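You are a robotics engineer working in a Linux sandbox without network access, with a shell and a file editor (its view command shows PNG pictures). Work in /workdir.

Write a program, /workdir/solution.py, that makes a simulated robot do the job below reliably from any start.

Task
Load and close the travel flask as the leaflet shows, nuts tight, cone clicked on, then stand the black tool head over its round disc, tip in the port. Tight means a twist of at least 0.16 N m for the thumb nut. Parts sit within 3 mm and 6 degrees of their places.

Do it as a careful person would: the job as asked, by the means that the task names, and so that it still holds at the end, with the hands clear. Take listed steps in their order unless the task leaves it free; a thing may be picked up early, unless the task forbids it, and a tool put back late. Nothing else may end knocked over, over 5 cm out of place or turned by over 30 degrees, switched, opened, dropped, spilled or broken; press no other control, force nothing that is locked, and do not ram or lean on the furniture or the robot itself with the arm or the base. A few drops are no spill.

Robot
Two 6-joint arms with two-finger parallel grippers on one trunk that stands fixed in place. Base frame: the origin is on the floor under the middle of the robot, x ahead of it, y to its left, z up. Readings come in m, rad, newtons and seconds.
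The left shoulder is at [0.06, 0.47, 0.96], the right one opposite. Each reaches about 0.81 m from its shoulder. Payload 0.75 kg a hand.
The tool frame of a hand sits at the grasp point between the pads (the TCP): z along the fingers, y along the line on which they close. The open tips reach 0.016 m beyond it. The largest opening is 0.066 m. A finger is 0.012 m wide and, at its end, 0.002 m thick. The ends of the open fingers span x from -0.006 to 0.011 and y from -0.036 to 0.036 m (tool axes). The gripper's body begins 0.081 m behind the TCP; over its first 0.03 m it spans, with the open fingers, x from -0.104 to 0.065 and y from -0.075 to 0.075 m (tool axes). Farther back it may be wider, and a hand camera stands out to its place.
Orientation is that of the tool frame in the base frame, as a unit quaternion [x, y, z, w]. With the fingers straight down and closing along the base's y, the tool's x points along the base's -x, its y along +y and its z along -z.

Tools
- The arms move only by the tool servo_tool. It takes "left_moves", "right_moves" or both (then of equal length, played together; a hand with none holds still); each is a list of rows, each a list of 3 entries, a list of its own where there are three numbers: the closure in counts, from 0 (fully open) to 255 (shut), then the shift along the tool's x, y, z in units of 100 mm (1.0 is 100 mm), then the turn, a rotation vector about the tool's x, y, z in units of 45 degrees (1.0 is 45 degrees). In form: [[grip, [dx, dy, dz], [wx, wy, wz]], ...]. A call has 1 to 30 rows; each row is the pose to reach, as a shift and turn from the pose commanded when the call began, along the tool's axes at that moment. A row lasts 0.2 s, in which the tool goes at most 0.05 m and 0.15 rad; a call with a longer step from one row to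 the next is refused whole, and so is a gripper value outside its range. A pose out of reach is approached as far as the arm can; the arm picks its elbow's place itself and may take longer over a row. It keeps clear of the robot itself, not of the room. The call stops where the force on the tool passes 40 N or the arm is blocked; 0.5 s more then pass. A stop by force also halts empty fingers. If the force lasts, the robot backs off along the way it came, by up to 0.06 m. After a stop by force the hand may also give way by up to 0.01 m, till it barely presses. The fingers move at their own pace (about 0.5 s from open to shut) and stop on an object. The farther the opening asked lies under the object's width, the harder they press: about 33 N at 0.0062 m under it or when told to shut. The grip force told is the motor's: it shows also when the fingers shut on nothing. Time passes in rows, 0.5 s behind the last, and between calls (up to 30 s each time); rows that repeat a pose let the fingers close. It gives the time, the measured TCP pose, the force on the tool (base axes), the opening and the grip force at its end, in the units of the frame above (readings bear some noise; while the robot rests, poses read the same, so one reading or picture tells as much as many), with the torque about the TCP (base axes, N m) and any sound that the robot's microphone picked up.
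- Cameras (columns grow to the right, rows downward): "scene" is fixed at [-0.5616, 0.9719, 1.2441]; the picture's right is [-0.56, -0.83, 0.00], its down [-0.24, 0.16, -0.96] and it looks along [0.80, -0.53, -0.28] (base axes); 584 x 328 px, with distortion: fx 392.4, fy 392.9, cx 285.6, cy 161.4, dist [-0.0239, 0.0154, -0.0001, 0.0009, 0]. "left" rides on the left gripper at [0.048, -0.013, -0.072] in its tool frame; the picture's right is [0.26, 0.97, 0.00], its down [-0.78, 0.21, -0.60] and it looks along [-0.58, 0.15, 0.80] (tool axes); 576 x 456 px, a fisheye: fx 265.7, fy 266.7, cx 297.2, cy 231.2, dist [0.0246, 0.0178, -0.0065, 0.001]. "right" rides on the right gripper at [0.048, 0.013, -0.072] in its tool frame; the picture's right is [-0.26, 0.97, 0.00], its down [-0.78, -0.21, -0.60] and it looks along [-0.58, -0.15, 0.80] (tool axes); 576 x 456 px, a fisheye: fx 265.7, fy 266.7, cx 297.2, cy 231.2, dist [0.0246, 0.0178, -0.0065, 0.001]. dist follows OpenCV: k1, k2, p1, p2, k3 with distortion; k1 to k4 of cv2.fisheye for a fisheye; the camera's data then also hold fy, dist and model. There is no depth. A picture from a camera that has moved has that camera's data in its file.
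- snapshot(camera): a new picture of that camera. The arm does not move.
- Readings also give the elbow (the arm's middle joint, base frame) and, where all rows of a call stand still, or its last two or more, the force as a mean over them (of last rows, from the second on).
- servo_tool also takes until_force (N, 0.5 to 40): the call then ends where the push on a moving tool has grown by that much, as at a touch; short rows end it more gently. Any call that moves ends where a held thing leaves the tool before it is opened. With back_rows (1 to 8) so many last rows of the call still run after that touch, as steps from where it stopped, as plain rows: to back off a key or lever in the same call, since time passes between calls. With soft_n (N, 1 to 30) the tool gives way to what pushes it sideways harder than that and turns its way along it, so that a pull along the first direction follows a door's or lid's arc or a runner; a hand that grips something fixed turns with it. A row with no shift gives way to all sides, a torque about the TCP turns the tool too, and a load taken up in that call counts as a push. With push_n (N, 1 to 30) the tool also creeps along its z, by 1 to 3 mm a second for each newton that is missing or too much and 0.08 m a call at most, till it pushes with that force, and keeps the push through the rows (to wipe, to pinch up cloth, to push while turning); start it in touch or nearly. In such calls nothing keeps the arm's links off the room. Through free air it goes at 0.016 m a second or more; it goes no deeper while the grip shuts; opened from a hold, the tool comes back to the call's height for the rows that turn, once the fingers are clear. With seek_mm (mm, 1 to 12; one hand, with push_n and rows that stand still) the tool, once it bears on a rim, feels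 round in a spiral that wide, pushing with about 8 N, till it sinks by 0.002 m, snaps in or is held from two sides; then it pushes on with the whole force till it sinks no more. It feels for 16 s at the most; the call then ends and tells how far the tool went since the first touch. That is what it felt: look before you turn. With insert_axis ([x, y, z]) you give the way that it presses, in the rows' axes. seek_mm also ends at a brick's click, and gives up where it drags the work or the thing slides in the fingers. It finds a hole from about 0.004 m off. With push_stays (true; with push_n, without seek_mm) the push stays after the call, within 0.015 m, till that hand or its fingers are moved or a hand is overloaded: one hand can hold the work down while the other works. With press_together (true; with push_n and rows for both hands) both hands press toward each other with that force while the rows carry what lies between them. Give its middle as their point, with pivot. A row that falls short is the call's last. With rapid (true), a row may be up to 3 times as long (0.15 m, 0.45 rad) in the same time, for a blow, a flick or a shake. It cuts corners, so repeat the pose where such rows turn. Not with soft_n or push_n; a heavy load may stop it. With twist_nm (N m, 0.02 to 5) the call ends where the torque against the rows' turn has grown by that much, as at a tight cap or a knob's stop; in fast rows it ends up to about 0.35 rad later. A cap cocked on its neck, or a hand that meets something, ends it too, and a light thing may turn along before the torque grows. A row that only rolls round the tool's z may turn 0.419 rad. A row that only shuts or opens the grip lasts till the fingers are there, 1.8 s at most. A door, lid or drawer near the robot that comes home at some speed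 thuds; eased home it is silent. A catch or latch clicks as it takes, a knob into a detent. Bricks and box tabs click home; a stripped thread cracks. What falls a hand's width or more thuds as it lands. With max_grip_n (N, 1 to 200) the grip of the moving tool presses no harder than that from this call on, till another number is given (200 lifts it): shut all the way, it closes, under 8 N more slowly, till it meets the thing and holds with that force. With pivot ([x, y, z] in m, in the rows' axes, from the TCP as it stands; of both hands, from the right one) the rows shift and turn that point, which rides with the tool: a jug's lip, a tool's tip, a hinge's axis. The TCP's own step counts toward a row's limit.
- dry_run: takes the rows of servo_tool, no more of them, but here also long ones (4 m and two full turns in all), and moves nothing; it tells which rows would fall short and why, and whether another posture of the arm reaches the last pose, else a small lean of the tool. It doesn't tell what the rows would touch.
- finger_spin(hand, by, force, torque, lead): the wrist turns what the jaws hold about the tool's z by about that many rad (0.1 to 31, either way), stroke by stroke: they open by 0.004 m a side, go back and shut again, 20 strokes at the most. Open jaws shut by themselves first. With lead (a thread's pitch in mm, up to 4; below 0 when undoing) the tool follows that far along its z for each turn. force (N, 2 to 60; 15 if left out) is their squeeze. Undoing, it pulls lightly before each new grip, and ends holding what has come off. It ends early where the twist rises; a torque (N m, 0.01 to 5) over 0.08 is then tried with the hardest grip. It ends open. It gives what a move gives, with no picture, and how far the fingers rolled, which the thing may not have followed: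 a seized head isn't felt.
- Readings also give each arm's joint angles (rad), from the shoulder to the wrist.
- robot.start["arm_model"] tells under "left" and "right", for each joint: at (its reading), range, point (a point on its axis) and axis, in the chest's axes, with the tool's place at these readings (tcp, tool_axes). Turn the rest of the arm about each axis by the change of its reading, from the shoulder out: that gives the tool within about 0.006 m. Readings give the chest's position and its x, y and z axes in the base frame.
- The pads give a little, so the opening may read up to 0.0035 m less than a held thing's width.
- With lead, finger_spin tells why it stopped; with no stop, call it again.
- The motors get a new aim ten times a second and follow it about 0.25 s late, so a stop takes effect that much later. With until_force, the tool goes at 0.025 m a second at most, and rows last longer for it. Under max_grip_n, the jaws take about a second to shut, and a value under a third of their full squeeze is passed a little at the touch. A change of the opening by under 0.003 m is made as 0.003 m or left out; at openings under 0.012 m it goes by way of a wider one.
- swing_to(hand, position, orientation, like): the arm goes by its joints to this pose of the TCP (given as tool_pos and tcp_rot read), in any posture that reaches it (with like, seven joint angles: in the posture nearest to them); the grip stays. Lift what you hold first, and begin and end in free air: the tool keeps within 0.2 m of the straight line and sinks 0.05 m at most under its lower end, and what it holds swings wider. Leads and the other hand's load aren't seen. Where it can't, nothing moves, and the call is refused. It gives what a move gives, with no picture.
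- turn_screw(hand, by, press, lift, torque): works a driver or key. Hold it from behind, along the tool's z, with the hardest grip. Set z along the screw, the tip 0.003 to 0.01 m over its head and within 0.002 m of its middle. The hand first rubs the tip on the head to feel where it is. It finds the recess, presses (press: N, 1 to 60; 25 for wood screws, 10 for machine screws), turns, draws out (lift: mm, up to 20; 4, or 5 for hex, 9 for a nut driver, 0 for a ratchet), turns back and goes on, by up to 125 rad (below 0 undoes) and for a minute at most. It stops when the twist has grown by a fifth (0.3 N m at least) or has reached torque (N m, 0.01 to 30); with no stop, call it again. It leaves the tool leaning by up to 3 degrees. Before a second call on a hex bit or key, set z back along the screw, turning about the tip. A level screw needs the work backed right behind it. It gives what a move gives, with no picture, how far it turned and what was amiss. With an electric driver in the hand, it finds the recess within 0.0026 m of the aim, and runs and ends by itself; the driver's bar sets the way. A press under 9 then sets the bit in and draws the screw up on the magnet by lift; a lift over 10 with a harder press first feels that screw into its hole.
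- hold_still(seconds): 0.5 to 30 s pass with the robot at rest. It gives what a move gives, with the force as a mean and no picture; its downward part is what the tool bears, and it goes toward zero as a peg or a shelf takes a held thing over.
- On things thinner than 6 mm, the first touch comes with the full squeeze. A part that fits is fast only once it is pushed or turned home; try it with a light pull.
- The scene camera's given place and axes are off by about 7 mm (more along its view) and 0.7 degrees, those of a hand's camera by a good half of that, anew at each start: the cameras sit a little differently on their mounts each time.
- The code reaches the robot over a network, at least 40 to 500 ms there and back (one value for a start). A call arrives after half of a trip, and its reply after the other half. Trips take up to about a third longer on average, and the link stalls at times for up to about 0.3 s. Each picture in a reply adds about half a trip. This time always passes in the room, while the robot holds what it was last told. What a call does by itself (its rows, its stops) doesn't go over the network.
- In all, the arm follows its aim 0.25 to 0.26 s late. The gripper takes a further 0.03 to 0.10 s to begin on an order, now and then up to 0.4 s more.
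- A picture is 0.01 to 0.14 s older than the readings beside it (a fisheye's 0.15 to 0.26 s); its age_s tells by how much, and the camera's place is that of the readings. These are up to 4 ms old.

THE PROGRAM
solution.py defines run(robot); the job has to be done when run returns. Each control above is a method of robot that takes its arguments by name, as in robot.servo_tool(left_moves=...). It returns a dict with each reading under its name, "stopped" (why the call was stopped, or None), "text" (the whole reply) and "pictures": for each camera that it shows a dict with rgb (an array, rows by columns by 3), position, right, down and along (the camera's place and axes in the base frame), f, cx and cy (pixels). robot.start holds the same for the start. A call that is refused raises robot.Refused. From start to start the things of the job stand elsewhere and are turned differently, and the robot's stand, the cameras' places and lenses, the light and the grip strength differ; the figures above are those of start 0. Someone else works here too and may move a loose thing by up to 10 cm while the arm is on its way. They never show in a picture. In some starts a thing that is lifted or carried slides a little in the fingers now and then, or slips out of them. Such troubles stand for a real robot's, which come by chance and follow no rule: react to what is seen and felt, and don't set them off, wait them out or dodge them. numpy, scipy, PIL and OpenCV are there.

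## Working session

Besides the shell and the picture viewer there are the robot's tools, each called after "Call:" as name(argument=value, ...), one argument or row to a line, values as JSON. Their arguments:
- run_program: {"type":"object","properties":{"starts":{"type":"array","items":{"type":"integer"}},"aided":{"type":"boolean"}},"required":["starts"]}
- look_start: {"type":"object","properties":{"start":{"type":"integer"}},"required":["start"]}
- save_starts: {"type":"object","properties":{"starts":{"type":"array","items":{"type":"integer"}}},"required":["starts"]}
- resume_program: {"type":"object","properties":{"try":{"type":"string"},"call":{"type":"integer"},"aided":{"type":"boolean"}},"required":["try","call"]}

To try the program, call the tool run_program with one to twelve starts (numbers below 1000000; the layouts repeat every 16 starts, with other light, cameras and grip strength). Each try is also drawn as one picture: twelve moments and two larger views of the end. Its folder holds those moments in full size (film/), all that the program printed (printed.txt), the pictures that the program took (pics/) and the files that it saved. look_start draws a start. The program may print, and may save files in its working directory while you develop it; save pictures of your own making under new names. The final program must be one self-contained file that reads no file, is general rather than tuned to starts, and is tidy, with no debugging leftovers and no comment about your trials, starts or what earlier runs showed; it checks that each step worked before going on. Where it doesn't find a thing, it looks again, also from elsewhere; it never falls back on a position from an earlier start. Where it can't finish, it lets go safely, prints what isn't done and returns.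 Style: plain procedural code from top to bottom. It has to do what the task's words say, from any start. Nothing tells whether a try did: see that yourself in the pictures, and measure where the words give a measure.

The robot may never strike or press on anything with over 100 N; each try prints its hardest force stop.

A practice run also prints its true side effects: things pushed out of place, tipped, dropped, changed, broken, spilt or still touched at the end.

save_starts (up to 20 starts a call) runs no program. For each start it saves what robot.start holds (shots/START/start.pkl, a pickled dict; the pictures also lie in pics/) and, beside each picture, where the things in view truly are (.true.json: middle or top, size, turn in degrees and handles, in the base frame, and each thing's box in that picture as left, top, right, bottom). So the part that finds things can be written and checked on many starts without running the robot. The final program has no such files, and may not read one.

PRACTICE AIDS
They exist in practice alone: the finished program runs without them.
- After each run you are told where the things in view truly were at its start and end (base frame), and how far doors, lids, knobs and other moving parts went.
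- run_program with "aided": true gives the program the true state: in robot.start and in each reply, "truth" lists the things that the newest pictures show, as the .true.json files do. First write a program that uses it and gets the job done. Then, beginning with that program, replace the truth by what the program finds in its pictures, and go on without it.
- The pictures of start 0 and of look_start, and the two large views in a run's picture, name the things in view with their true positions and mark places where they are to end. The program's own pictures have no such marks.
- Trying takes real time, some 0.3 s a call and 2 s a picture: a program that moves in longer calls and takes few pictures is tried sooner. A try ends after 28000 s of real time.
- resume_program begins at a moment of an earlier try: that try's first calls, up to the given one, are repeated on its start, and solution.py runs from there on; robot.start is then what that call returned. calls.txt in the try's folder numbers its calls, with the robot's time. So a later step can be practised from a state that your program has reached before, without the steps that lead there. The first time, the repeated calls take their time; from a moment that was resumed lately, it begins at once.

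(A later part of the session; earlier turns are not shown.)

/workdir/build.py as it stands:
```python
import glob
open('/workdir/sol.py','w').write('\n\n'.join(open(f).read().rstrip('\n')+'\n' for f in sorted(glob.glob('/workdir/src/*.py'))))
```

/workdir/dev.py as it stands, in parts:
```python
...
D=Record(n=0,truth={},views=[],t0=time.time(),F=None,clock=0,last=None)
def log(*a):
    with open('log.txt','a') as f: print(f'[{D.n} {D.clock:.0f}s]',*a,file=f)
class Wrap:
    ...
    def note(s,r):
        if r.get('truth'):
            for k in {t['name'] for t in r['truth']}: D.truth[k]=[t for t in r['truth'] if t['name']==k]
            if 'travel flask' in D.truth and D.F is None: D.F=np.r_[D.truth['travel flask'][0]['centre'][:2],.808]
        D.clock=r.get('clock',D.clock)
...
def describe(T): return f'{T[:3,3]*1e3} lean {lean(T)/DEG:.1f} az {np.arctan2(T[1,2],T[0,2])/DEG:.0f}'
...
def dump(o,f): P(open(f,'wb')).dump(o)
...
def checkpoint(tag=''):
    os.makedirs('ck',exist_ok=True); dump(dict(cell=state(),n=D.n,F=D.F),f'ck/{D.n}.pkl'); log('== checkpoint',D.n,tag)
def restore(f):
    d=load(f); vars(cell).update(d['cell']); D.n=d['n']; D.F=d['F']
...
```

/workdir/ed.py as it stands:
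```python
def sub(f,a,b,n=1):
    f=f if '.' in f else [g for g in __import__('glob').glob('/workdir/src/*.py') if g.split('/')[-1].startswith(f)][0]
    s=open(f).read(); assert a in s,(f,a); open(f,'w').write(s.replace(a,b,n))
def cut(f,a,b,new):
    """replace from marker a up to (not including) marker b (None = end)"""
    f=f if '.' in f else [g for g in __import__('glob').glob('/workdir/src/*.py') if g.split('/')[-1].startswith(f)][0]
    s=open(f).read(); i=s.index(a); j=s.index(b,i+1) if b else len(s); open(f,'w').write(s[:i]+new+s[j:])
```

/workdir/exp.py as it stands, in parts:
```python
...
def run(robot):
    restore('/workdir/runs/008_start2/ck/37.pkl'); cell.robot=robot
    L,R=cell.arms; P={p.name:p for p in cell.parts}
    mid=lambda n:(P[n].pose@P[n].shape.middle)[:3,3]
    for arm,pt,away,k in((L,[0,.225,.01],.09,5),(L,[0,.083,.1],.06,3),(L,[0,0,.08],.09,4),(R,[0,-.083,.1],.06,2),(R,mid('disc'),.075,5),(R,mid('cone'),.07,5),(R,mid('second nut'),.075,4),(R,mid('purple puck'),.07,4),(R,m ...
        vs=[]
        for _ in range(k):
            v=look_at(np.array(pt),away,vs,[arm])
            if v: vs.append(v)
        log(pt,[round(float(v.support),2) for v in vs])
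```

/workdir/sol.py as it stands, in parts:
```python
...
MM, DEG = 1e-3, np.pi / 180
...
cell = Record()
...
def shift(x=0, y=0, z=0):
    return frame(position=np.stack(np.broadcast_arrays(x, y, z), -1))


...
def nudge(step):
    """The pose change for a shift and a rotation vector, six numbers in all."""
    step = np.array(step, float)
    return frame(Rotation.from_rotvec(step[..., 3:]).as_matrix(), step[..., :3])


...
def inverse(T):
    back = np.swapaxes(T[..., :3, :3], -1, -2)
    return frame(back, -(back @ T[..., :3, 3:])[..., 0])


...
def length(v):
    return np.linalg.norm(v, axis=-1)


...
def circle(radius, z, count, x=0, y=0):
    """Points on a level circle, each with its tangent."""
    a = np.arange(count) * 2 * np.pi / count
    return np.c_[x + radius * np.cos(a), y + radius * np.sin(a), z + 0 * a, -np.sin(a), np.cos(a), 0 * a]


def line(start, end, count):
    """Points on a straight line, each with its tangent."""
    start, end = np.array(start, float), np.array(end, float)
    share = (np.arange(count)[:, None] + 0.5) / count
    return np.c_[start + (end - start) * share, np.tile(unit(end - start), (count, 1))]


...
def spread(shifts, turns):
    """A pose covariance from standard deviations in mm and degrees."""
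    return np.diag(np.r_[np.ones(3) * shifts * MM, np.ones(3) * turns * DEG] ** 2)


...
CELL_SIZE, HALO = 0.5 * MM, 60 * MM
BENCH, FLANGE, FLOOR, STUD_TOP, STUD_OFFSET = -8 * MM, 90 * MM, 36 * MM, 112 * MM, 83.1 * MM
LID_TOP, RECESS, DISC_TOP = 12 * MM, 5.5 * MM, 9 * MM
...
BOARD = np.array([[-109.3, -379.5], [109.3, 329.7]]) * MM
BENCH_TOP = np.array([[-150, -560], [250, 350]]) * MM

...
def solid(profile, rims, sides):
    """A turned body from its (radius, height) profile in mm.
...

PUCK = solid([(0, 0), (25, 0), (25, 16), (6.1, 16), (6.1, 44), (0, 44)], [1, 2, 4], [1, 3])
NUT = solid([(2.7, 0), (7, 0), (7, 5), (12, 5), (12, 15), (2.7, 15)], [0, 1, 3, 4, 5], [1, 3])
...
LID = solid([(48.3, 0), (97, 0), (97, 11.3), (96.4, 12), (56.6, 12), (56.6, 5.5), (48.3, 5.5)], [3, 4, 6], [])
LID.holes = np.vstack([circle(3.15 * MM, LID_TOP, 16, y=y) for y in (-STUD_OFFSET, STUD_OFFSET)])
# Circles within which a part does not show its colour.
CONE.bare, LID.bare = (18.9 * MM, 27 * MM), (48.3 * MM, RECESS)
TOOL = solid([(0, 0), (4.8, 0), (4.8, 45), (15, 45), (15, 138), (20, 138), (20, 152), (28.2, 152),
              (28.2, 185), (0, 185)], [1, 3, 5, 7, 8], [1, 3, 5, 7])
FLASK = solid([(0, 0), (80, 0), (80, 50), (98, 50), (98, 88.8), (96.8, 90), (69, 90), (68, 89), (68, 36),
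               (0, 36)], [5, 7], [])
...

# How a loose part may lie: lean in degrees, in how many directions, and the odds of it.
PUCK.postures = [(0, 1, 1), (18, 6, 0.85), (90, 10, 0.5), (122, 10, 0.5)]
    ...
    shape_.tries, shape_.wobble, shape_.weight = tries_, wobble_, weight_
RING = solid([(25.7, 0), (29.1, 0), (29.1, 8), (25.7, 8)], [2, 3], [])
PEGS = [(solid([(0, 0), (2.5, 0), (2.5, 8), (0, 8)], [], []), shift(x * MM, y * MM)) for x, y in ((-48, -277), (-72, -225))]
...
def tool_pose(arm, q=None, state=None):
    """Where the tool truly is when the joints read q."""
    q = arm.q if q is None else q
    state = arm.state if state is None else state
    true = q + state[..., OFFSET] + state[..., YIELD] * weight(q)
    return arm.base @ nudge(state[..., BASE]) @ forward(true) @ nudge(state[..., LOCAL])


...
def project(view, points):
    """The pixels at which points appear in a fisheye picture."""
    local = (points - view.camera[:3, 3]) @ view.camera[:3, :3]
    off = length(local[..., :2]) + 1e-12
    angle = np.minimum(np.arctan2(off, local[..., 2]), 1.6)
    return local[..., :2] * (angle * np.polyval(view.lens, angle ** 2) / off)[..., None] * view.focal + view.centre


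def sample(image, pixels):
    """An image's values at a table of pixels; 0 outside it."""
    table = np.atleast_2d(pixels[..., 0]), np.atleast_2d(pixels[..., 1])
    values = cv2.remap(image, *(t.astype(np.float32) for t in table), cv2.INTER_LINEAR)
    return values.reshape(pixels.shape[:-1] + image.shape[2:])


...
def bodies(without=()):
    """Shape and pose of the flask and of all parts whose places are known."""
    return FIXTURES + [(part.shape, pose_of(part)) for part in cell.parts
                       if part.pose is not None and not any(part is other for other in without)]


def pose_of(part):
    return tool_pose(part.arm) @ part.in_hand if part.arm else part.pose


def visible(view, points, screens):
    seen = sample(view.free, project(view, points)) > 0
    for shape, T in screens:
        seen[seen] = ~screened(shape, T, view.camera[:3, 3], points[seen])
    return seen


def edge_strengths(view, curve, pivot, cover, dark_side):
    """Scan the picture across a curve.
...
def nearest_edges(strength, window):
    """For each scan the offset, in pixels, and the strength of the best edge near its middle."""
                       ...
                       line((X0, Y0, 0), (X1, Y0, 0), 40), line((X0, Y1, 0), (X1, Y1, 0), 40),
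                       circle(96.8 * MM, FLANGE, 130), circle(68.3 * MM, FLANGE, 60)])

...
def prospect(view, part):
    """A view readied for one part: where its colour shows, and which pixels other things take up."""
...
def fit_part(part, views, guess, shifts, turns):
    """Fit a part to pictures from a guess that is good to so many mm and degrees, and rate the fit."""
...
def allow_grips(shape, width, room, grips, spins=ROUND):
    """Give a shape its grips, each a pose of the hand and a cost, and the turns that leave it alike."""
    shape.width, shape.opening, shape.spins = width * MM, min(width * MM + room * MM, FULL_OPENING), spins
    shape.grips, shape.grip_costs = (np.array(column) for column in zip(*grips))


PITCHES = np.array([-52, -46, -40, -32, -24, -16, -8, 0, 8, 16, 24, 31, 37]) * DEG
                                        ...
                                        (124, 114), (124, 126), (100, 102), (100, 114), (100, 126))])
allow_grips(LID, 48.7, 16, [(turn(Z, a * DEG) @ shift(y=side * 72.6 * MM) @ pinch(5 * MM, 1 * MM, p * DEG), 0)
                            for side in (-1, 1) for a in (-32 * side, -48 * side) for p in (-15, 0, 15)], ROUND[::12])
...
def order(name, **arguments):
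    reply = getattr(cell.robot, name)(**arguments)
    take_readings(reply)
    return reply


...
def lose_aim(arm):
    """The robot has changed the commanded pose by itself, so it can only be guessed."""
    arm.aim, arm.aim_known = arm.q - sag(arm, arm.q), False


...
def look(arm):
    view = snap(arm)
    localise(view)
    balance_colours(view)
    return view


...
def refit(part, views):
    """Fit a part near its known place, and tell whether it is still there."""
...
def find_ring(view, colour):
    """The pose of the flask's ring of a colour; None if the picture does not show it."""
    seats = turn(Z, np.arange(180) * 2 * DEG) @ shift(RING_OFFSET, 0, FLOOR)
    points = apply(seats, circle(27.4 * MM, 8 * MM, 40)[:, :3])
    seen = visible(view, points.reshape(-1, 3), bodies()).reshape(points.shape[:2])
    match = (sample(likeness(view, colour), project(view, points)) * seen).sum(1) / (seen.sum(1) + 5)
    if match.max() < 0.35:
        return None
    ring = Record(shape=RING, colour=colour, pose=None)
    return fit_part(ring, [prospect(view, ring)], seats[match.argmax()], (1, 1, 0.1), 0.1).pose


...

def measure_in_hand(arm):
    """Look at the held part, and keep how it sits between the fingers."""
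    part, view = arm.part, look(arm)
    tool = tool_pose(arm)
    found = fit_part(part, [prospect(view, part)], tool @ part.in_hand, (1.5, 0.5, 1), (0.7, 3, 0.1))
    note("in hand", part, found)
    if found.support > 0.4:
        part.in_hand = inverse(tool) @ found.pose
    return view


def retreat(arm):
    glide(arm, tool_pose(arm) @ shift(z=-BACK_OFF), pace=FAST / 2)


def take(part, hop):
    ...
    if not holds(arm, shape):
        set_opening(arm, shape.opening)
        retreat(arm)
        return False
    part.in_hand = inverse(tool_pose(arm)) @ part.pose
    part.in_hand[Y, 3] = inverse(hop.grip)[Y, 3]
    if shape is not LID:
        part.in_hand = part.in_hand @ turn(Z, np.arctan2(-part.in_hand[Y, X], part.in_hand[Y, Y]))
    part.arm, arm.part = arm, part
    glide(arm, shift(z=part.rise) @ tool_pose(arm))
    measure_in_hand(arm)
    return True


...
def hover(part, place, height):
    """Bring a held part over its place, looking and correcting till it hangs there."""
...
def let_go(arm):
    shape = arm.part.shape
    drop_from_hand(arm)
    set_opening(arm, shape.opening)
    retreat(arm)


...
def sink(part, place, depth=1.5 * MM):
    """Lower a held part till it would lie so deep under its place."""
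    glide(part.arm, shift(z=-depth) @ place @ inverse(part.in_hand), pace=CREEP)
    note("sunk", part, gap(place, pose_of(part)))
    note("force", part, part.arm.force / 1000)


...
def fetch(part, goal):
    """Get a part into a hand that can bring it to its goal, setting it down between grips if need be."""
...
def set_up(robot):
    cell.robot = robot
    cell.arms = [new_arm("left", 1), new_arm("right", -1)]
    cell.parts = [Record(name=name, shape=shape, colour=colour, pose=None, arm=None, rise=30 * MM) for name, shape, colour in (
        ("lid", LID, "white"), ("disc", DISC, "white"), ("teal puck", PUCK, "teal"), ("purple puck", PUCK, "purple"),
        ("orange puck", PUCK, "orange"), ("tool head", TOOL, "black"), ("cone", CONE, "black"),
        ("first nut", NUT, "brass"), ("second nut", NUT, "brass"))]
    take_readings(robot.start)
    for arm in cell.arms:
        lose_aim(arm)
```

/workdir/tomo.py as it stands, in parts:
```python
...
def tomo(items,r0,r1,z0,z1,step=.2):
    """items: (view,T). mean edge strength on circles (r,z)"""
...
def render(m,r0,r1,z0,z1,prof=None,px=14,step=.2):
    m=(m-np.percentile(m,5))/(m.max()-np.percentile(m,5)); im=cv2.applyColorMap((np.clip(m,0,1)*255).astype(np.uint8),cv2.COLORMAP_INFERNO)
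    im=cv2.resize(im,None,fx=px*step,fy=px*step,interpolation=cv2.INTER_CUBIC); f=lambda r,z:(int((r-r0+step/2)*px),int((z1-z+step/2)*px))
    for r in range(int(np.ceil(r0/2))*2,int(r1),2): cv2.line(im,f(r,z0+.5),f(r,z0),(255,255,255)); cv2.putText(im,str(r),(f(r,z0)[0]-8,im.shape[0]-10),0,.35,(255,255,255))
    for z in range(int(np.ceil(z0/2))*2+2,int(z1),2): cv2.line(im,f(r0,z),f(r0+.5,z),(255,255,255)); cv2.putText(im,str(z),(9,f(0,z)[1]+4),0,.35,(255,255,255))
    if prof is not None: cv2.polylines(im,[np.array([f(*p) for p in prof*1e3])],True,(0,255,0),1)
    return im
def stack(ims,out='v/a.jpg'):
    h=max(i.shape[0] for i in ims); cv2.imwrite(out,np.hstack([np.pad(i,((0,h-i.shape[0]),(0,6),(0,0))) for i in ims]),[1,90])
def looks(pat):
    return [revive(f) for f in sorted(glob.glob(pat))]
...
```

View /workdir/v/a.jpg

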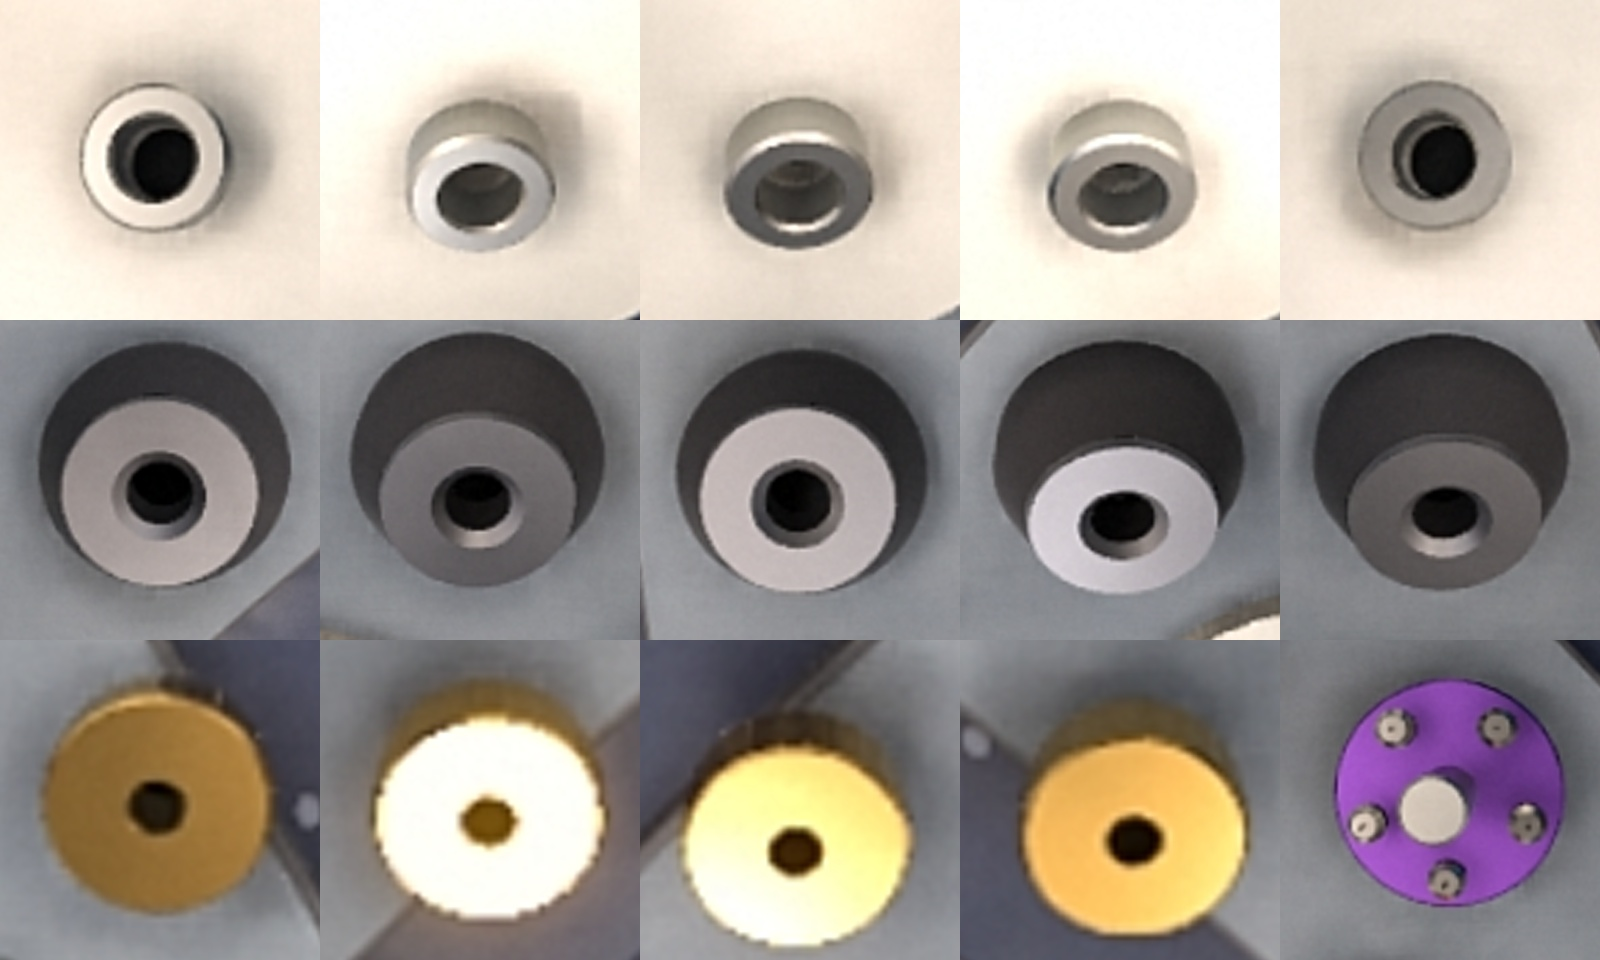

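```bash
cd /workdir; export OMP_NUM_THREADS=1; cat > ba.py <<'E'
from tomo import *
V=looks('runs/008_start2/lk/*.pkl')+looks('runs/012_start2/lk/*.pkl')
P={p.name:p for p in cell.parts}
XY=dict(flask=(0,0),lid=(0,225),disc=(45,-185),cone=(-68,-155),p1=(0,-340),p2=(67,-298),p3=(-109,-362),n1=(-102,-237),n2=(-48,-277))
for n,k in(('lid','lid'),('disc','disc'),('cone','cone'),('orange puck','p1'),('purple puck','p2'),('teal puck','p3'),('second nut','n1'),('first nut','n2')): P[n].pose=shift(*np.array(XY[k])*MM)
own=dict(flask=FLASK,lid=LID,disc=DISC,cone=CONE,p1=PUCK,p2=PUCK,p3=PUCK,n1=NUT,n2=NUT)
pk=['p1','p2','p3']; nt=['n1','n2']
# name: (bodies, r, z, sigma z, model point for visibility)
C=dict(fo=(['flask'],96.8,90,2,(96.8,90)),fi=(['flask'],68.3,90,2,(69,90)),lo=(['lid'],96.4,12,2,(96.4,12)),lb=(['lid'],48.3,6.5,2,(48.3,5.5)),lb0=(['lid'],48,0,2,(48.3,0)),lr=(['lid'],57.5,12,2,(56.6,12)),
 do=(['disc'],55.2,9.5,2,(55.3,9)),db=(['disc'],12.4,20,2,(12.9,20)),dh=(['disc'],6.6,20,2,(7,20)),
 cb=(['cone'],27,0,2,(27,0)),ct=(['cone'],18.9,27,2,(18.9,27)),cp=(['cone'],8.5,27,2,(8.5,27)),ch=(['cone'],6.1,25,2,(6.1,24.5)),
 pb=(pk,25,0,2,(25,0)),pt=(pk,25,16,2,(25,16)),ps=(pk,6.1,44,.1,(6.1,44)),nt=(nt,12,15,2,(12,15)),nh=(nt,2.7,15,.3,(2.7,15)),nb=(nt,12,5,2,(12,5)))
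par={}; 
def add(k,v,s): par[k]=[len(par),v*MM,v*MM,s*MM]
for k,(b,r,z,sz,_) in C.items(): add(k+'.r',r,2); add(k+'.z',z,sz)
for k,(x,y) in XY.items(): add(k+'.x',x,.05 if k in('flask','lid') else .3); add(k+'.y',y,.05 if k in('flask','lid') else .3)
for k,v in dict(x0=-109.3,x1=109.3,y0=-379.5,y1=329.7,bz=0).items(): add(k,v,2)
add('hole.r',3.15,1); add('hole.y',83.1,1); add('hole.z',12,.3)
for k in range(3): add(f'ring{k}.r',[25.7,29.1,36.1][k],1)
add('ring.z',44,2)
g=lambda k:par[k][1]; n=len(par); cam0=[v.camera.copy() for v in V]; B=bodies()
def curves():
    for k,(bs,_,_,_,m) in C.items():
        for b in bs:
            c=circle(g(k+'.r'),g(k+'.z'),int(np.clip(g(k+'.r')/.5e-3,20,120)),g(b+'.x'),g(b+'.y')); vis=circle(m[0]*MM,m[1]*MM,len(c),*np.array(XY[b])*MM)[:,:3]
            rad=np.c_[c[:,4],-c[:,3],0*c[:,0]]; yield k,c,vis,{k+'.r':rad,k+'.z':UP,b+'.x':np.eye(3)[0],b+'.y':np.eye(3)[1]}
    for k,a,b,ax in(('x0',('x0','y0'),('x0','y1'),0),('x1',('x1','y0'),('x1','y1'),0),('y0',('x0','y0'),('x1','y0'),1),('y1',('x0','y1'),('x1','y1'),1)):
        c=line((g(a[0]),g(a[1]),g('bz')),(g(b[0]),g(b[1]),g('bz')),150 if ax==0 else 50); yield k,c,c[:,:3]+[0,0,.002],{k:np.eye(3)[ax],'bz':UP}
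    for s in(-1,1):
        c=circle(g('hole.r'),g('hole.z'),16,g('lid.x'),g('lid.y')+s*g('hole.y')); yield 'hole',c,c[:,:3]+[0,0,.001],{'hole.r':np.c_[c[:,4],-c[:,3],0*c[:,0]],'hole.y':s*np.eye(3)[1],'hole.z':UP,'lid.x':np.eye(3)[0],'lid.y':np.eye(3)[1]}
    for a in np.arange(3)*120*DEG:
        for k in(0,1):
            d=np.r_[np.cos(a),np.sin(a),0]; c=circle(g(f'ring{k}.r'),g('ring.z'),40,*(d[:2]*g('ring2.r'))); yield f'ring{k}',c,c[:,:3],{f'ring{k}.r':np.c_[c[:,4],-c[:,3],0*c[:,0]],'ring.z':UP,'ring2.r':d}
VIS={}
for it in range(9):
    N=n+6*len(V); H=np.zeros((N,N)); b=np.zeros(N); st={}; w=[2,2,1.5,1.5,1,1,1,1,1][it]
    for i,v in enumerate(V):
        for j,(k,c,vis,J) in enumerate(curves()):
            if (i,j) not in VIS: VIS[i,j]=visible(v,vis,B)&(length(vis-v.camera[:3,3])<.42)
            m=VIS[i,j]
            if m.sum()<3: continue
            S,sl=edge_strengths(v,c[m],v.camera,4,False); off,pk_=nearest_edges(S,w); tr=np.clip(pk_/.008-.7,0,1)/(1+(off/w)**2)**2
            A=np.zeros((m.sum(),N)); A[:,n+6*i:n+6*i+6]=-sl; pull=sl[:,:3]@v.camera[:3,:3].T
            for kk,d in J.items(): A[:,par[kk][0]]=(pull*(d[m] if np.ndim(d)==2 else d)).sum(1)
            H+=A.T@(A*tr[:,None]); b+=A.T@(tr*off); st.setdefault(k,[]).append(np.c_[off,tr,pk_])
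        s=slice(n+6*i,n+6*i+6); K=np.linalg.inv(spread(1.5,.4)); H[s,s]+=K; b[s]-=K@gap(cam0[i],v.camera)
    for k,(i,x,x0,s) in par.items(): H[i,i]+=1/s**2; b[i]-=(x-x0)/s**2
    d=np.linalg.solve(H,b)
    for k in par: par[k][1]+=d[par[k][0]]
    for i,v in enumerate(V): v.camera=v.camera@nudge(d[n+6*i:n+6*i+6])
for k,x in st.items():
    x=np.vstack(x); print(k,f"{g(k+'.r')*1e3:.2f} {g(k+'.z')*1e3:.2f}" if k+'.z' in par else f"{g(k+'.r' if k+'.r' in par else k)*1e3:.2f}",f'sup {x[:,1].mean():.2f} rms {np.sqrt(np.average(x[:,0]**2,weights=x[:,1])):.2f} pk {np.median(x[:,2]):.3f}',end=' | ')
print(); print({k:round(float(g(k))*1e3,2) for k in par if k[-2:] in('.x','.y') or k in('bz','ring.z','ring2.r')})
print('cam shift',np.mean([v.camera[:3,3]-c[:3,3] for v,c in zip(V,cam0)],0)*1e3,np.std([v.camera[:3,3]-c[:3,3] for v,c in zip(V,cam0)],0)*1e3)
pickle.dump([v.camera for v in V],open('ba_cams.pkl','wb'))
near=lambda T,d:[(v,T) for v in V if length(v.camera[:3,3]-T[:3,3])<d and sample(v.free,project(v,T[None,:3,3]))[0]]
at=lambda k:shift(g(k+'.x'),g(k+'.y'))
ims=[render(tomo(near(at('lid'),.3),*b),*b,LID.profile) for b in((44,62,-3,17),(91,101,-3,17))]+[render(tomo(near(at('disc'),.24),*b),*b,DISC.profile) for b in((3,17,3,25),(50,60,-3,15))]
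ims+=[render(tomo(near(at('cone'),.24),*b),*b,CONE.profile) for b in((3,31,-3,31),)]+[render(tomo(near(at('n1'),.22),*b),*b,NUT.profile) for b in((0,16,-3,19),)]+[render(tomo(near(at('p2'),.22),*b),*b,PUCK.profile) for b in((20,29,-3,21),)]
stack(ims)
E
time python3 ba.py
```

```text
Traceback (most recent call last):
  File "/workdir/ba.py", line 42, in <module>
    S,sl=edge_strengths(v,c[m],v.camera,4,False); off,pk_=nearest_edges(S,w); tr=np.clip(pk_/.008-.7,0,1)/(1+(off/w)**2)**2
                          ~^^^
IndexError: boolean index did not match indexed array along axis 0; size of axis is 95 but size of corresponding boolean axis is 96

real	0m2.819s
user	0m2.553s
sys	0m0.250s
```

View /workdir/v/a.jpg

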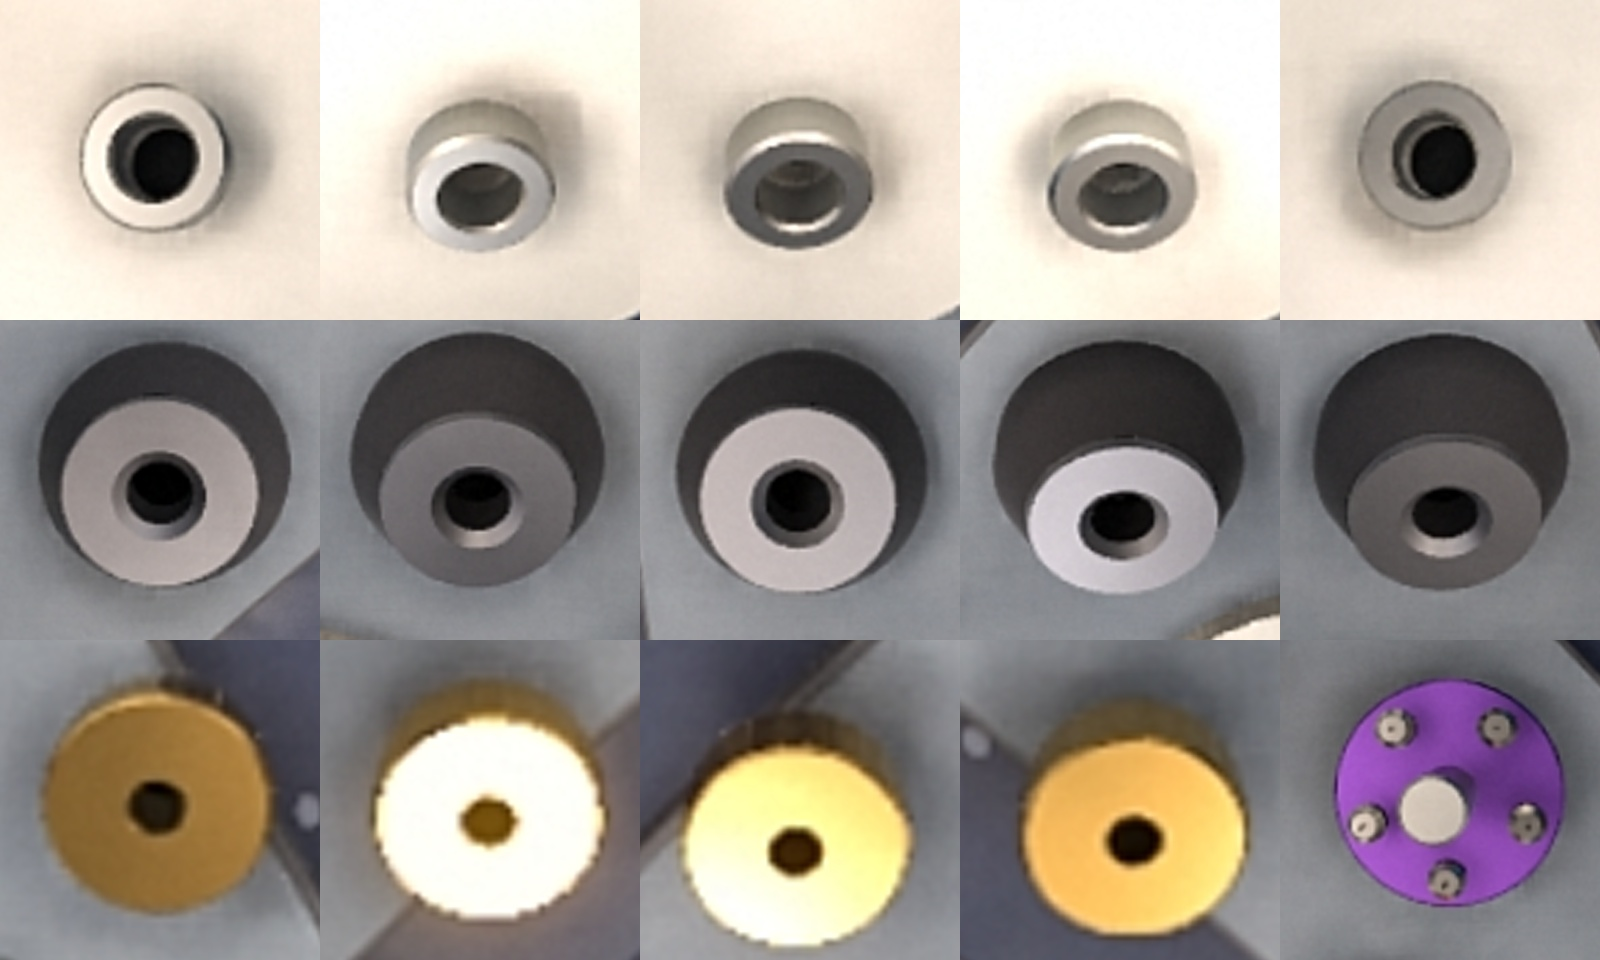

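```bash
cd /workdir; export OMP_NUM_THREADS=1; sed -i "s|int(np.clip(g(k+'.r')/.5e-3,20,120))|int(np.clip(m[0]*2,20,120))|" ba.py; time python3 ba.py
```

```text
fo 96.77 88.28 sup 0.79 rms 0.32 pk 0.192 | fi 68.43 88.97 sup 0.67 rms 0.39 pk 0.153 | lo 96.11 11.71 sup 0.90 rms 0.22 pk 0.168 | lb 47.76 6.19 sup 0.93 rms 0.19 pk 0.158 | lb0 48.05 0.55 sup 0.46 rms 0.51 pk 0.140 | lr 56.56 10.05 sup 0.80 rms 0.30 pk 0.094 | x0 -108.56 sup 0.85 rms 0.27 pk 0.127 | x1 108.61 sup 0.88 rms 0.23 pk 0.175 | y1 328.53 sup 0.79 rms 0.28 pk 0.167 | hole 2.52 12.29 sup 0.87 rms 0.25 pk 0.220 | ring0 25.40 sup 0.68 rms 0.36 pk 0.102 | ring1 28.97 sup 0.62 rms 0.45 pk 0.106 | do 55.02 8.25 sup 0.92 rms 0.20 pk 0.196 | db 13.06 19.60 sup 0.66 rms 0.39 pk 0.122 | dh 7.16 19.84 sup 0.69 rms 0.42 pk 0.252 | cb 26.86 0.65 sup 0.91 rms 0.21 pk 0.191 | ct 18.75 27.63 sup 0.82 rms 0.27 pk 0.136 | cp 8.75 28.12 sup 0.72 rms 0.35 pk 0.179 | ch 6.24 25.06 sup 0.83 rms 0.28 pk 0.309 | pb 24.75 1.61 sup 0.85 rms 0.25 pk 0.116 | pt 24.73 16.11 sup 0.65 rms 0.45 pk 0.135 | ps 6.15 44.21 sup 0.66 rms 0.44 pk 0.195 | nt 11.70 15.48 sup 0.80 rms 0.32 pk 0.195 | nh 2.63 15.51 sup 0.84 rms 0.29 pk 0.376 | nb 12.07 5.46 sup 0.80 rms 0.30 pk 0.068 | y0 -379.07 sup 0.79 rms 0.30 pk 0.144 | 
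{'flask.x': 0.06, 'flask.y': 0.01, 'lid.x': -0.0, 'lid.y': 225.01, 'disc.x': 44.96, 'disc.y': -184.95, 'cone.x': -68.14, 'cone.y': -154.66, 'p1.x': -0.16, 'p1.y': -340.33, 'p2.x': 66.93, 'p2.y': -298.14, 'p3.x': -109.39, 'p3.y': -362.09, 'n1.x': -102.3, 'n1.y': -236.86, 'n2.x': -48.16, 'n2.y': -277.04, 'bz': 0.05, 'hole.y': 83.15, 'ring2.r': 35.96, 'ring.z': 43.24}
cam shift [-0.  -0.3 -1.5] [0.5 0.6 0.6]
real	0m18.252s
user	0m17.982s
sys	0m0.264s
```

View /workdir/v/a.jpg

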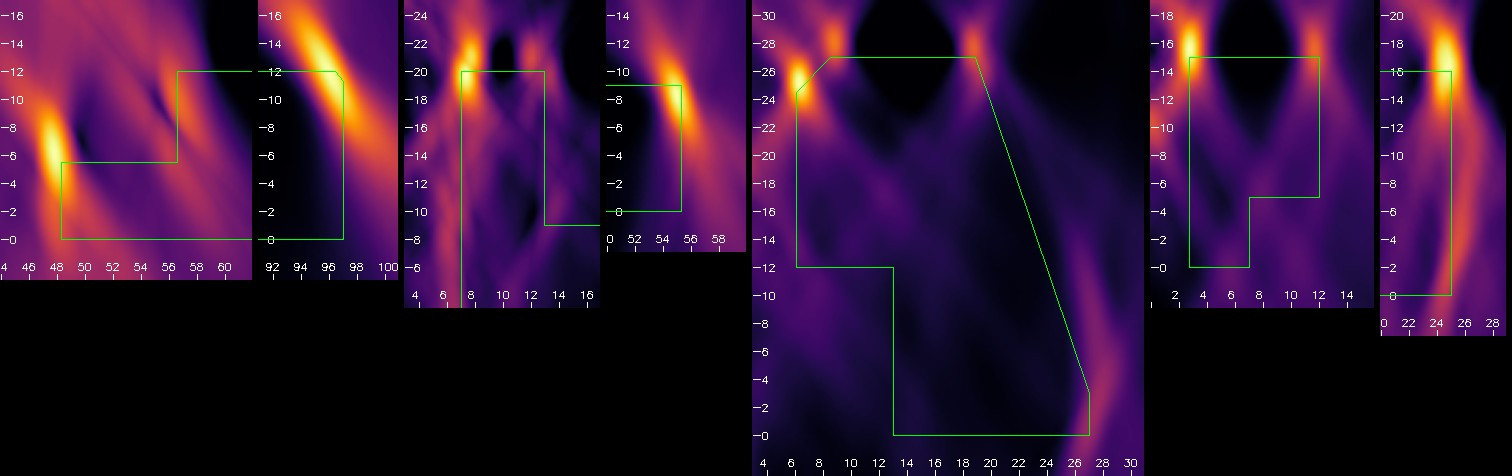

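```bash
cd /workdir; python3 - <<'E'
from ed import *
cut('b','BENCH, FLANGE','BENCH_TOP =','''BENCH, FLANGE, FLOOR, STUD_TOP, STUD_OFFSET = -8 * MM, 88 * MM, 36 * MM, 112 * MM, 83.1 * MM
LID_TOP, RECESS, DISC_TOP = 12 * MM, 6 * MM, 8 * MM
RING_OFFSET = 36 * MM
BOARD = np.array([[-108.6, -379.1], [108.6, 328.5]]) * MM
''')
cut('b','PUCK = solid','LID.holes','''PUCK = solid([(0, 0), (24.5, 0), (24.8, 1.5), (24.75, 16.1), (6.1, 16.1), (6.1, 44.1), (0, 44.1)], [2, 3, 5], [2, 4])
NUT = solid([(2.6, 0), (7, 0), (7, 5.3), (12, 5.3), (11.8, 15.3), (2.6, 15.3)], [0, 1, 3, 4, 5], [1, 3])
CONE = solid([(13, 0), (26.5, 0), (26.9, 0.6), (26.9, 3), (18.8, 27.6), (8.7, 27.8), (6.2, 25), (6.2, 12), (13, 12)],
             [2, 4, 5, 6], [3])
DISC = solid([(7.1, 0), (55, 0), (55, 8.2), (13, 8.2), (13, 19.7), (7.1, 19.8)], [2, 4, 5], [3])
LID = solid([(48, 0), (96.5, 0), (96.5, 11), (96.1, 11.7), (58.5, 12), (56.5, 10), (56.5, 6.2), (47.8, 6.2)],
            [0, 3, 7], [])
''')
sub('b','circle(3.15 * MM, LID_TOP','circle(2.55 * MM, LID_TOP')
sub('b','(18.9 * MM, 27 * MM), (48.3 * MM, RECESS)','(18.8 * MM, 27.6 * MM), (48 * MM, RECESS)')
cut('b','FLASK = solid','# How a loose','''FLASK = solid([(0, 0), (80, 0), (80, 50), (98, 50), (98, 87), (96.8, 88.2), (68.4, 88.4), (68, 87), (68, 36),
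               (0, 36)], [], [])
STUD = solid([(0, 0), (2.5, 0), (2.5, 24), (0, 24)], [], [])

''')
sub('b','RING = solid([(25.7, 0), (29.1, 0), (29.1, 8), (25.7, 8)]','RING = solid([(25.4, 0), (29, 0), (29, 7.2), (25.4, 7.2)]')
sub('h','circle(27.4 * MM, 8 * MM, 40)','circle(27.2 * MM, 7.2 * MM, 40)')
sub('d','circle(96.8 * MM, FLANGE, 130), circle(68.3 * MM, FLANGE, 60)','circle(96.8 * MM, 88.3 * MM, 130), circle(68.4 * MM, 88.9 * MM, 60)')
sub('b','RING = solid','''for shape_ in (PUCK, NUT, CONE, DISC):
    shape_.play = (1.2, 0.5, 0.6), (0.7, 3, 0.1)
LID.play, TOOL.play = ((1.5, 1.5, 0.5), (0.4, 0.4, 1.5)), ((2, 0.5, 2), (1, 4, 0.1))
RING = solid''')
cut('i','def measure_in_hand','def retreat','''def measure_in_hand(arm):
    """Look at the held part, and keep how it sits between the fingers."""
    part, view = arm.part, look(arm)
    tool, views = tool_pose(arm), [prospect(view, part)]
    found = fit_part(part, views, tool @ part.gripped, *part.shape.play)
    note("in hand", part, found)
    if found.support > 0.4:
        part.in_hand = inverse(tool) @ found.pose
    return view


''')
sub('i','    part.arm, arm.part = arm, part\n','    part.gripped, part.arm, arm.part = part.in_hand, arm, part\n')
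sub('f','allow_grips(LID, 48.7','allow_grips(LID, 48.2')
E
cat > exp.py <<'E'
from dev import *
def run(robot):
    restore('/workdir/runs/011_start0/ck/160.pkl'); cell.robot=robot
    part=cell.parts[0]
    place=fetch(part,Record(pose=shift(z=FLANGE),rise=40*MM,weight=1,grip_costs=0)); arm=part.arm
    hover(part,place,29*MM); checkpoint()
    for z in (20,10,-1.5):
        sink(part,place,-z*MM); measure_in_hand(arm); log(D.truth['small ring lid'][0]['yaw'])
    checkpoint()
    let_go(arm); refit(part,[look(arm)]); checkpoint()
E
python3 build.py
```

```text
(no output)
```

Call:
resume_program(
  try="011_start0",
  call=160,
  aided=true,
)

```text
start 0: the program ran to its end; ended at 337 s after 39 calls; force stops 0; side effects: none; picture: runs/013_start0/film.png
truly, at the start (base frame, m): orange mini puck middle [0.44, -0.128, 0.83], turned -180.0 degrees; purple mini puck middle [0.51, -0.209, 0.828], turned 44.0 degrees; teal mini puck middle [0.337, -0.16, 0.83], turned -90.0 degrees; small ring lid middle [0.415, 0.405, 0.814], turned -90.0 degrees; small round disc middle [0.46, -0.005, 0.818], turned -90.0 degrees; tool head middle [0.605, -0.004, 0.825], turned 147.0 degrees; thumb nut middle [0.292, -0.094, 0.812], turned 88.0 degrees; thumb nut middle [0.498, -0.115, 0.815], turned -50.0 degrees; port cone middle [0.347, 0.025, 0.821], turned -90.0 degrees; travel flask middle [0.415, 0.18, 0.864], turned -90.0 degrees; flask board middle [0.415, 0.155, 0.808], turned -90.0 degrees; yellow cable tag middle [0.381, -0.548, 0.825], turned to 0.0 degrees (shut -70.0, open 70.0); small spot lamp middle [0.598, -0.515, 0.943], turned -90.0 degrees
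truly, at the end (base frame, m): orange mini puck middle [0.451, 0.179, 0.866], turned -88.0 degrees; purple mini puck middle [0.397, 0.212, 0.866], turned 162.0 degrees; teal mini puck middle [0.396, 0.148, 0.866], turned 163.0 degrees; small ring lid middle [0.415, 0.179, 0.902], turned -90.0 degrees; small round disc middle [0.46, -0.005, 0.818], turned -90.0 degrees; tool head middle [0.605, -0.004, 0.825], turned 147.0 degrees; thumb nut middle [0.292, -0.094, 0.812], turned 88.0 degrees; thumb nut middle [0.498, -0.115, 0.815], turned -50.0 degrees; port cone middle [0.347, 0.025, 0.821], turned -90.0 degrees; travel flask middle [0.415, 0.18, 0.864], turned -90.0 degrees; flask board middle [0.415, 0.155, 0.808], turned -90.0 degrees; white sample pin middle [0.59, 0.434, 0.831], turned -90.0 degrees; red sample pin middle [0.61, 0.419, 0.831], turned -90.0 degrees; yellow sample pin middle [0.598, 0.457, 0.831], turned -90.0 degrees; red sample puck middle [0.61, 0.44, 0.812], turned -90.0 degrees; blue sample pin middle [0.63, 0.434, 0.831], turned -90.0 degrees
truly, parts that move: yellow cable tag turns from -70 (shut) to 70 (open) degrees: 0 at the start, 0 to 0 on the way, 0 at the end; right shutter button slides from 0 (shut) to 3 (open) mm: -0 at the start, -0 to -0 on the way, -0 at the end; left shutter button slides from 0 (shut) to 3 (open) mm: -0 at the start, -0 to -0 on the way, -0 at the end; scan button slides from 0 (shut) to 3 (open) mm: -0 at the start, -0 to -0 on the way, -0 at the end; left mirror knob turns from -150 (shut) to 150 (open) degrees: 0 at the start, 0 to 0 on the way, 0 at the end; x-ray start button slides from 0 (shut) to 3 (open) mm: -0 at the start, -0 to -0 on the way, -0 at the end; table top drawer slides from 0 (shut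) to 340 (open) mm: 0 at the start, 0 to 0 on the way, 0 at the end
calls 199 clock 337.0 cpu 2
```

```bash
cd /workdir; cat > L <<'E'
#!/bin/bash
# tail of the newest run's log
d=$(ls -d runs/*${2}* | tail -1); grep -v '^    ' $d/log.txt | tail -${1:-30} | sed -e 's/  */ /g' -e 's/\[ /[/g' -e 's/^\[\([0-9]*\) [0-9]*s\]/\1/' | cut -c1-${3:-200}
E
chmod +x L; ./L 30
```

```text
160 plan lid left last True cost 0.59 to [0. 0. 88.] lean 0
165 refit lid [-1. 224.9 1.4] lean 0.5 az 66 sup 0.74 col 0.90 n 164 chg [-0.8 -0.4 1.3 -0.5 0.3 -0. ] | true-est [1. 0.1 -1.4] tilt 0
168 refit lid [-1.1 224.9 1.4] lean 0.4 az 77 sup 0.69 col 0.81 n 138 chg [-0.1 0.1 -0.1 -0. -0.1 -0. ] | true-est [1.1 0. -1.4] tilt 0
169 grip lid [0.4 -0.8 -0.5 -0.1 0.4 0.2]
173 in hand lid [-1.6 226.8 29.9] lean 0.5 az 67 sup 0.79 col 0.53 n 64 chg [0. 1.3 0.2 0.1 -0.1 0. ] | true-est [0.5 0.2 -1.9] tilt 0
177 in hand lid [1.1 1.3 126.2] lean 0.5 az -128 sup 0.78 col 0.93 n 61 chg [-0.5 0.2 -0.3 0.1 -0.1 -1.2] | true-est [-0.1 -0.2 -1.2] tilt 1
180 in hand lid [-1.1 0.9 114.8] lean 0.3 az -12 sup 0.79 col 0.94 n 63 chg [-0.1 0.1 0. 0. 0. 0.8] | true-est [0.1 -0.9 -0.8] tilt 1
180 hover lid [-1.1 0.9]
183 in hand lid [-0.8 0.7 115.1] lean 0.4 az -23 sup 0.79 col 0.95 n 63 chg [-0. 0. 0. 0. 0. -0.] | true-est [-0.2 -0.6 -1.1] tilt 1
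183 hover lid [-0.8 0.7]
186 in hand lid [1.4 0.6 116. ] lean 0.3 az -162 sup 0.77 col 0.95 n 61 chg [0. -0. -0. -0.1 -0. -0.8] | true-est [-0.3 -0.6 -1. ] tilt 1
186 hover lid [1.4 0.6]
186 == checkpoint 186 
187 sunk lid [-0.1 0.9 18.9 0.3 0.1 -0. ]
187 force lid [0.5 0.9 0.3]
189 in hand lid [-0.1 1. 106.7] lean 0.4 az -75 sup 0.70 col 0.96 n 62 chg [0. 0. -0.1 0.1 -0. -0.1] | true-est [0.1 -0.9 -0.7] tilt 1
189 -90.0
190 sunk lid [-0.4 1.3 8.8 0.1 0.2 -0.1]
190 force lid [1.5 -1.1 0.3]
192 in hand lid [-0.4 1.4 96.8] lean 0.3 az -33 sup 0.82 col 0.97 n 56 chg [0. 0. 0. 0.1 0.1 0. ] | true-est [0.4 -1.4 -0.8] tilt 1
192 -90.0
193 sunk lid [0.1 -0.1 1. -0.2 0.1 -0. ]
193 force lid [1.7 0.7 7. ]
195 in hand lid [-0.1 -0.1 89.3] lean 0.4 az 89 sup 0.86 col 0.94 n 53 chg [-0.2 0.1 0.2 -0.2 -0.1 0.6] | true-est [0.1 -0.9 -1.3] tilt 0
195 -90.0
195 == checkpoint 195 
199 refit lid [-0.2 -0.4 89.1] lean 0.4 az 85 sup 0.87 col 0.93 n 157 chg [-0.1 -0.3 -0.2 0. 0. -0. ] | true-est [0.2 -0.6 -1.1] tilt 0
199 == checkpoint 199 
```

```bash
cd /workdir; cat > exp.py <<'E'
from dev import *
def tr(part): 
    t=min(D.truth['thumb nut'],key=lambda t:length(t['centre']-D.F-pose_of(part)[:3,3])); return (np.array(t['centre'])-D.F)*1e3,t['yaw'],t['tilt']
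def run(robot):
    restore('/workdir/runs/013_start0/ck/199.pkl'); cell.robot=robot
    cell.parts[0].pose=shift(z=FLANGE)
    part=cell.parts[7]
    place=fetch(part,Record(pose=shift(0,STUD_OFFSET,STUD_TOP),rise=20*MM,weight=1,grip_costs=(PITCHES!=0)*3.0)); arm=part.arm
    hover(part,place,4*MM); checkpoint()
    sink(part,place,3*MM); measure_in_hand(arm); log(tr(part)); checkpoint()
    for k in range(2):
        r=order('finger_spin',hand=arm.name,by=6.3,force=15,torque=.05,lead=.8); lose_aim(arm); look(arm); log(tr(part),describe(tool_pose(arm)),arm.opening,arm.force,arm.q)
    checkpoint()
E
```

```text
(no output)
```

Call:
resume_program(
  try="013_start0",
  call=199,
  aided=true,
)

```text
start 0: the program ran to its end; ended at 465 s after 55 calls; force stops 0; side effects: none; picture: runs/014_start0/film.png
truly, at the start (base frame, m): orange mini puck middle [0.44, -0.128, 0.83], turned -180.0 degrees; purple mini puck middle [0.51, -0.209, 0.828], turned 44.0 degrees; teal mini puck middle [0.337, -0.16, 0.83], turned -90.0 degrees; small ring lid middle [0.415, 0.405, 0.814], turned -90.0 degrees; small round disc middle [0.46, -0.005, 0.818], turned -90.0 degrees; tool head middle [0.605, -0.004, 0.825], turned 147.0 degrees; thumb nut middle [0.292, -0.094, 0.812], turned 88.0 degrees; thumb nut middle [0.498, -0.115, 0.815], turned -50.0 degrees; port cone middle [0.347, 0.025, 0.821], turned -90.0 degrees; travel flask middle [0.415, 0.18, 0.864], turned -90.0 degrees; flask board middle [0.415, 0.155, 0.808], turned -90.0 degrees; yellow cable tag middle [0.381, -0.548, 0.825], turned to 0.0 degrees (shut -70.0, open 70.0); small spot lamp middle [0.598, -0.515, 0.943], turned -90.0 degrees
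truly, at the end (base frame, m): orange mini puck middle [0.451, 0.179, 0.866], turned -88.0 degrees; purple mini puck middle [0.397, 0.212, 0.866], turned 162.0 degrees; teal mini puck middle [0.396, 0.148, 0.866], turned 163.0 degrees; small ring lid middle [0.415, 0.179, 0.902], turned -90.0 degrees; small round disc middle [0.46, -0.005, 0.818], turned -90.0 degrees; tool head middle [0.605, -0.004, 0.825], turned 147.0 degrees; thumb nut middle [0.292, -0.094, 0.812], turned 88.0 degrees; thumb nut middle [0.415, 0.263, 0.92], turned -18.0 degrees; port cone middle [0.347, 0.025, 0.821], turned -90.0 degrees; travel flask middle [0.415, 0.18, 0.864], turned -90.0 degrees; flask board middle [0.415, 0.155, 0.808], turned -90.0 degrees; red sample pin middle [0.61, 0.419, 0.831], turned -90.0 degrees; red sample puck middle [0.61, 0.44, 0.812], turned -90.0 degrees; blue sample pin middle [0.63, 0.434, 0.831], turned -90.0 degrees; left shutter button middle [0.738, 0.28, 0.863], slid to -0.0 (shut 0.0, open 0.003); right shutter button middle [0.738, 0.19, 0.863], slid to -0.0 (shut 0.0, open 0.003)
truly, parts that move: yellow cable tag turns from -70 (shut) to 70 (open) degrees: 0 at the start, 0 to 0 on the way, 0 at the end; right shutter button slides from 0 (shut) to 3 (open) mm: -0 at the start, -0 to -0 on the way, -0 at the end; scan button slides from 0 (shut) to 3 (open) mm: -0 at the start, -0 to -0 on the way, -0 at the end; left shutter button slides from 0 (shut) to 3 (open) mm: -0 at the start, -0 to -0 on the way, -0 at the end; right mirror knob turns from -150 (shut) to 150 (open) degrees: 40 at the start, 40 to 40 on the way, 40 at the end; voltage dial turns from 0 (shut) to 270 (open) degrees: 270 at the start, 270 to 270 on the way, 270 at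 the end; cream cable tag turns from -70 (shut) to 70 (open) degrees: -0 at the start, -0 to -0 on the way, -0 at the end; x-ray off button slides from 0 (shut) to 3 (open) mm: -0 at the start, -0 to -0 on the way, -0 at the end
calls 254 clock 464.6 cpu 12
```

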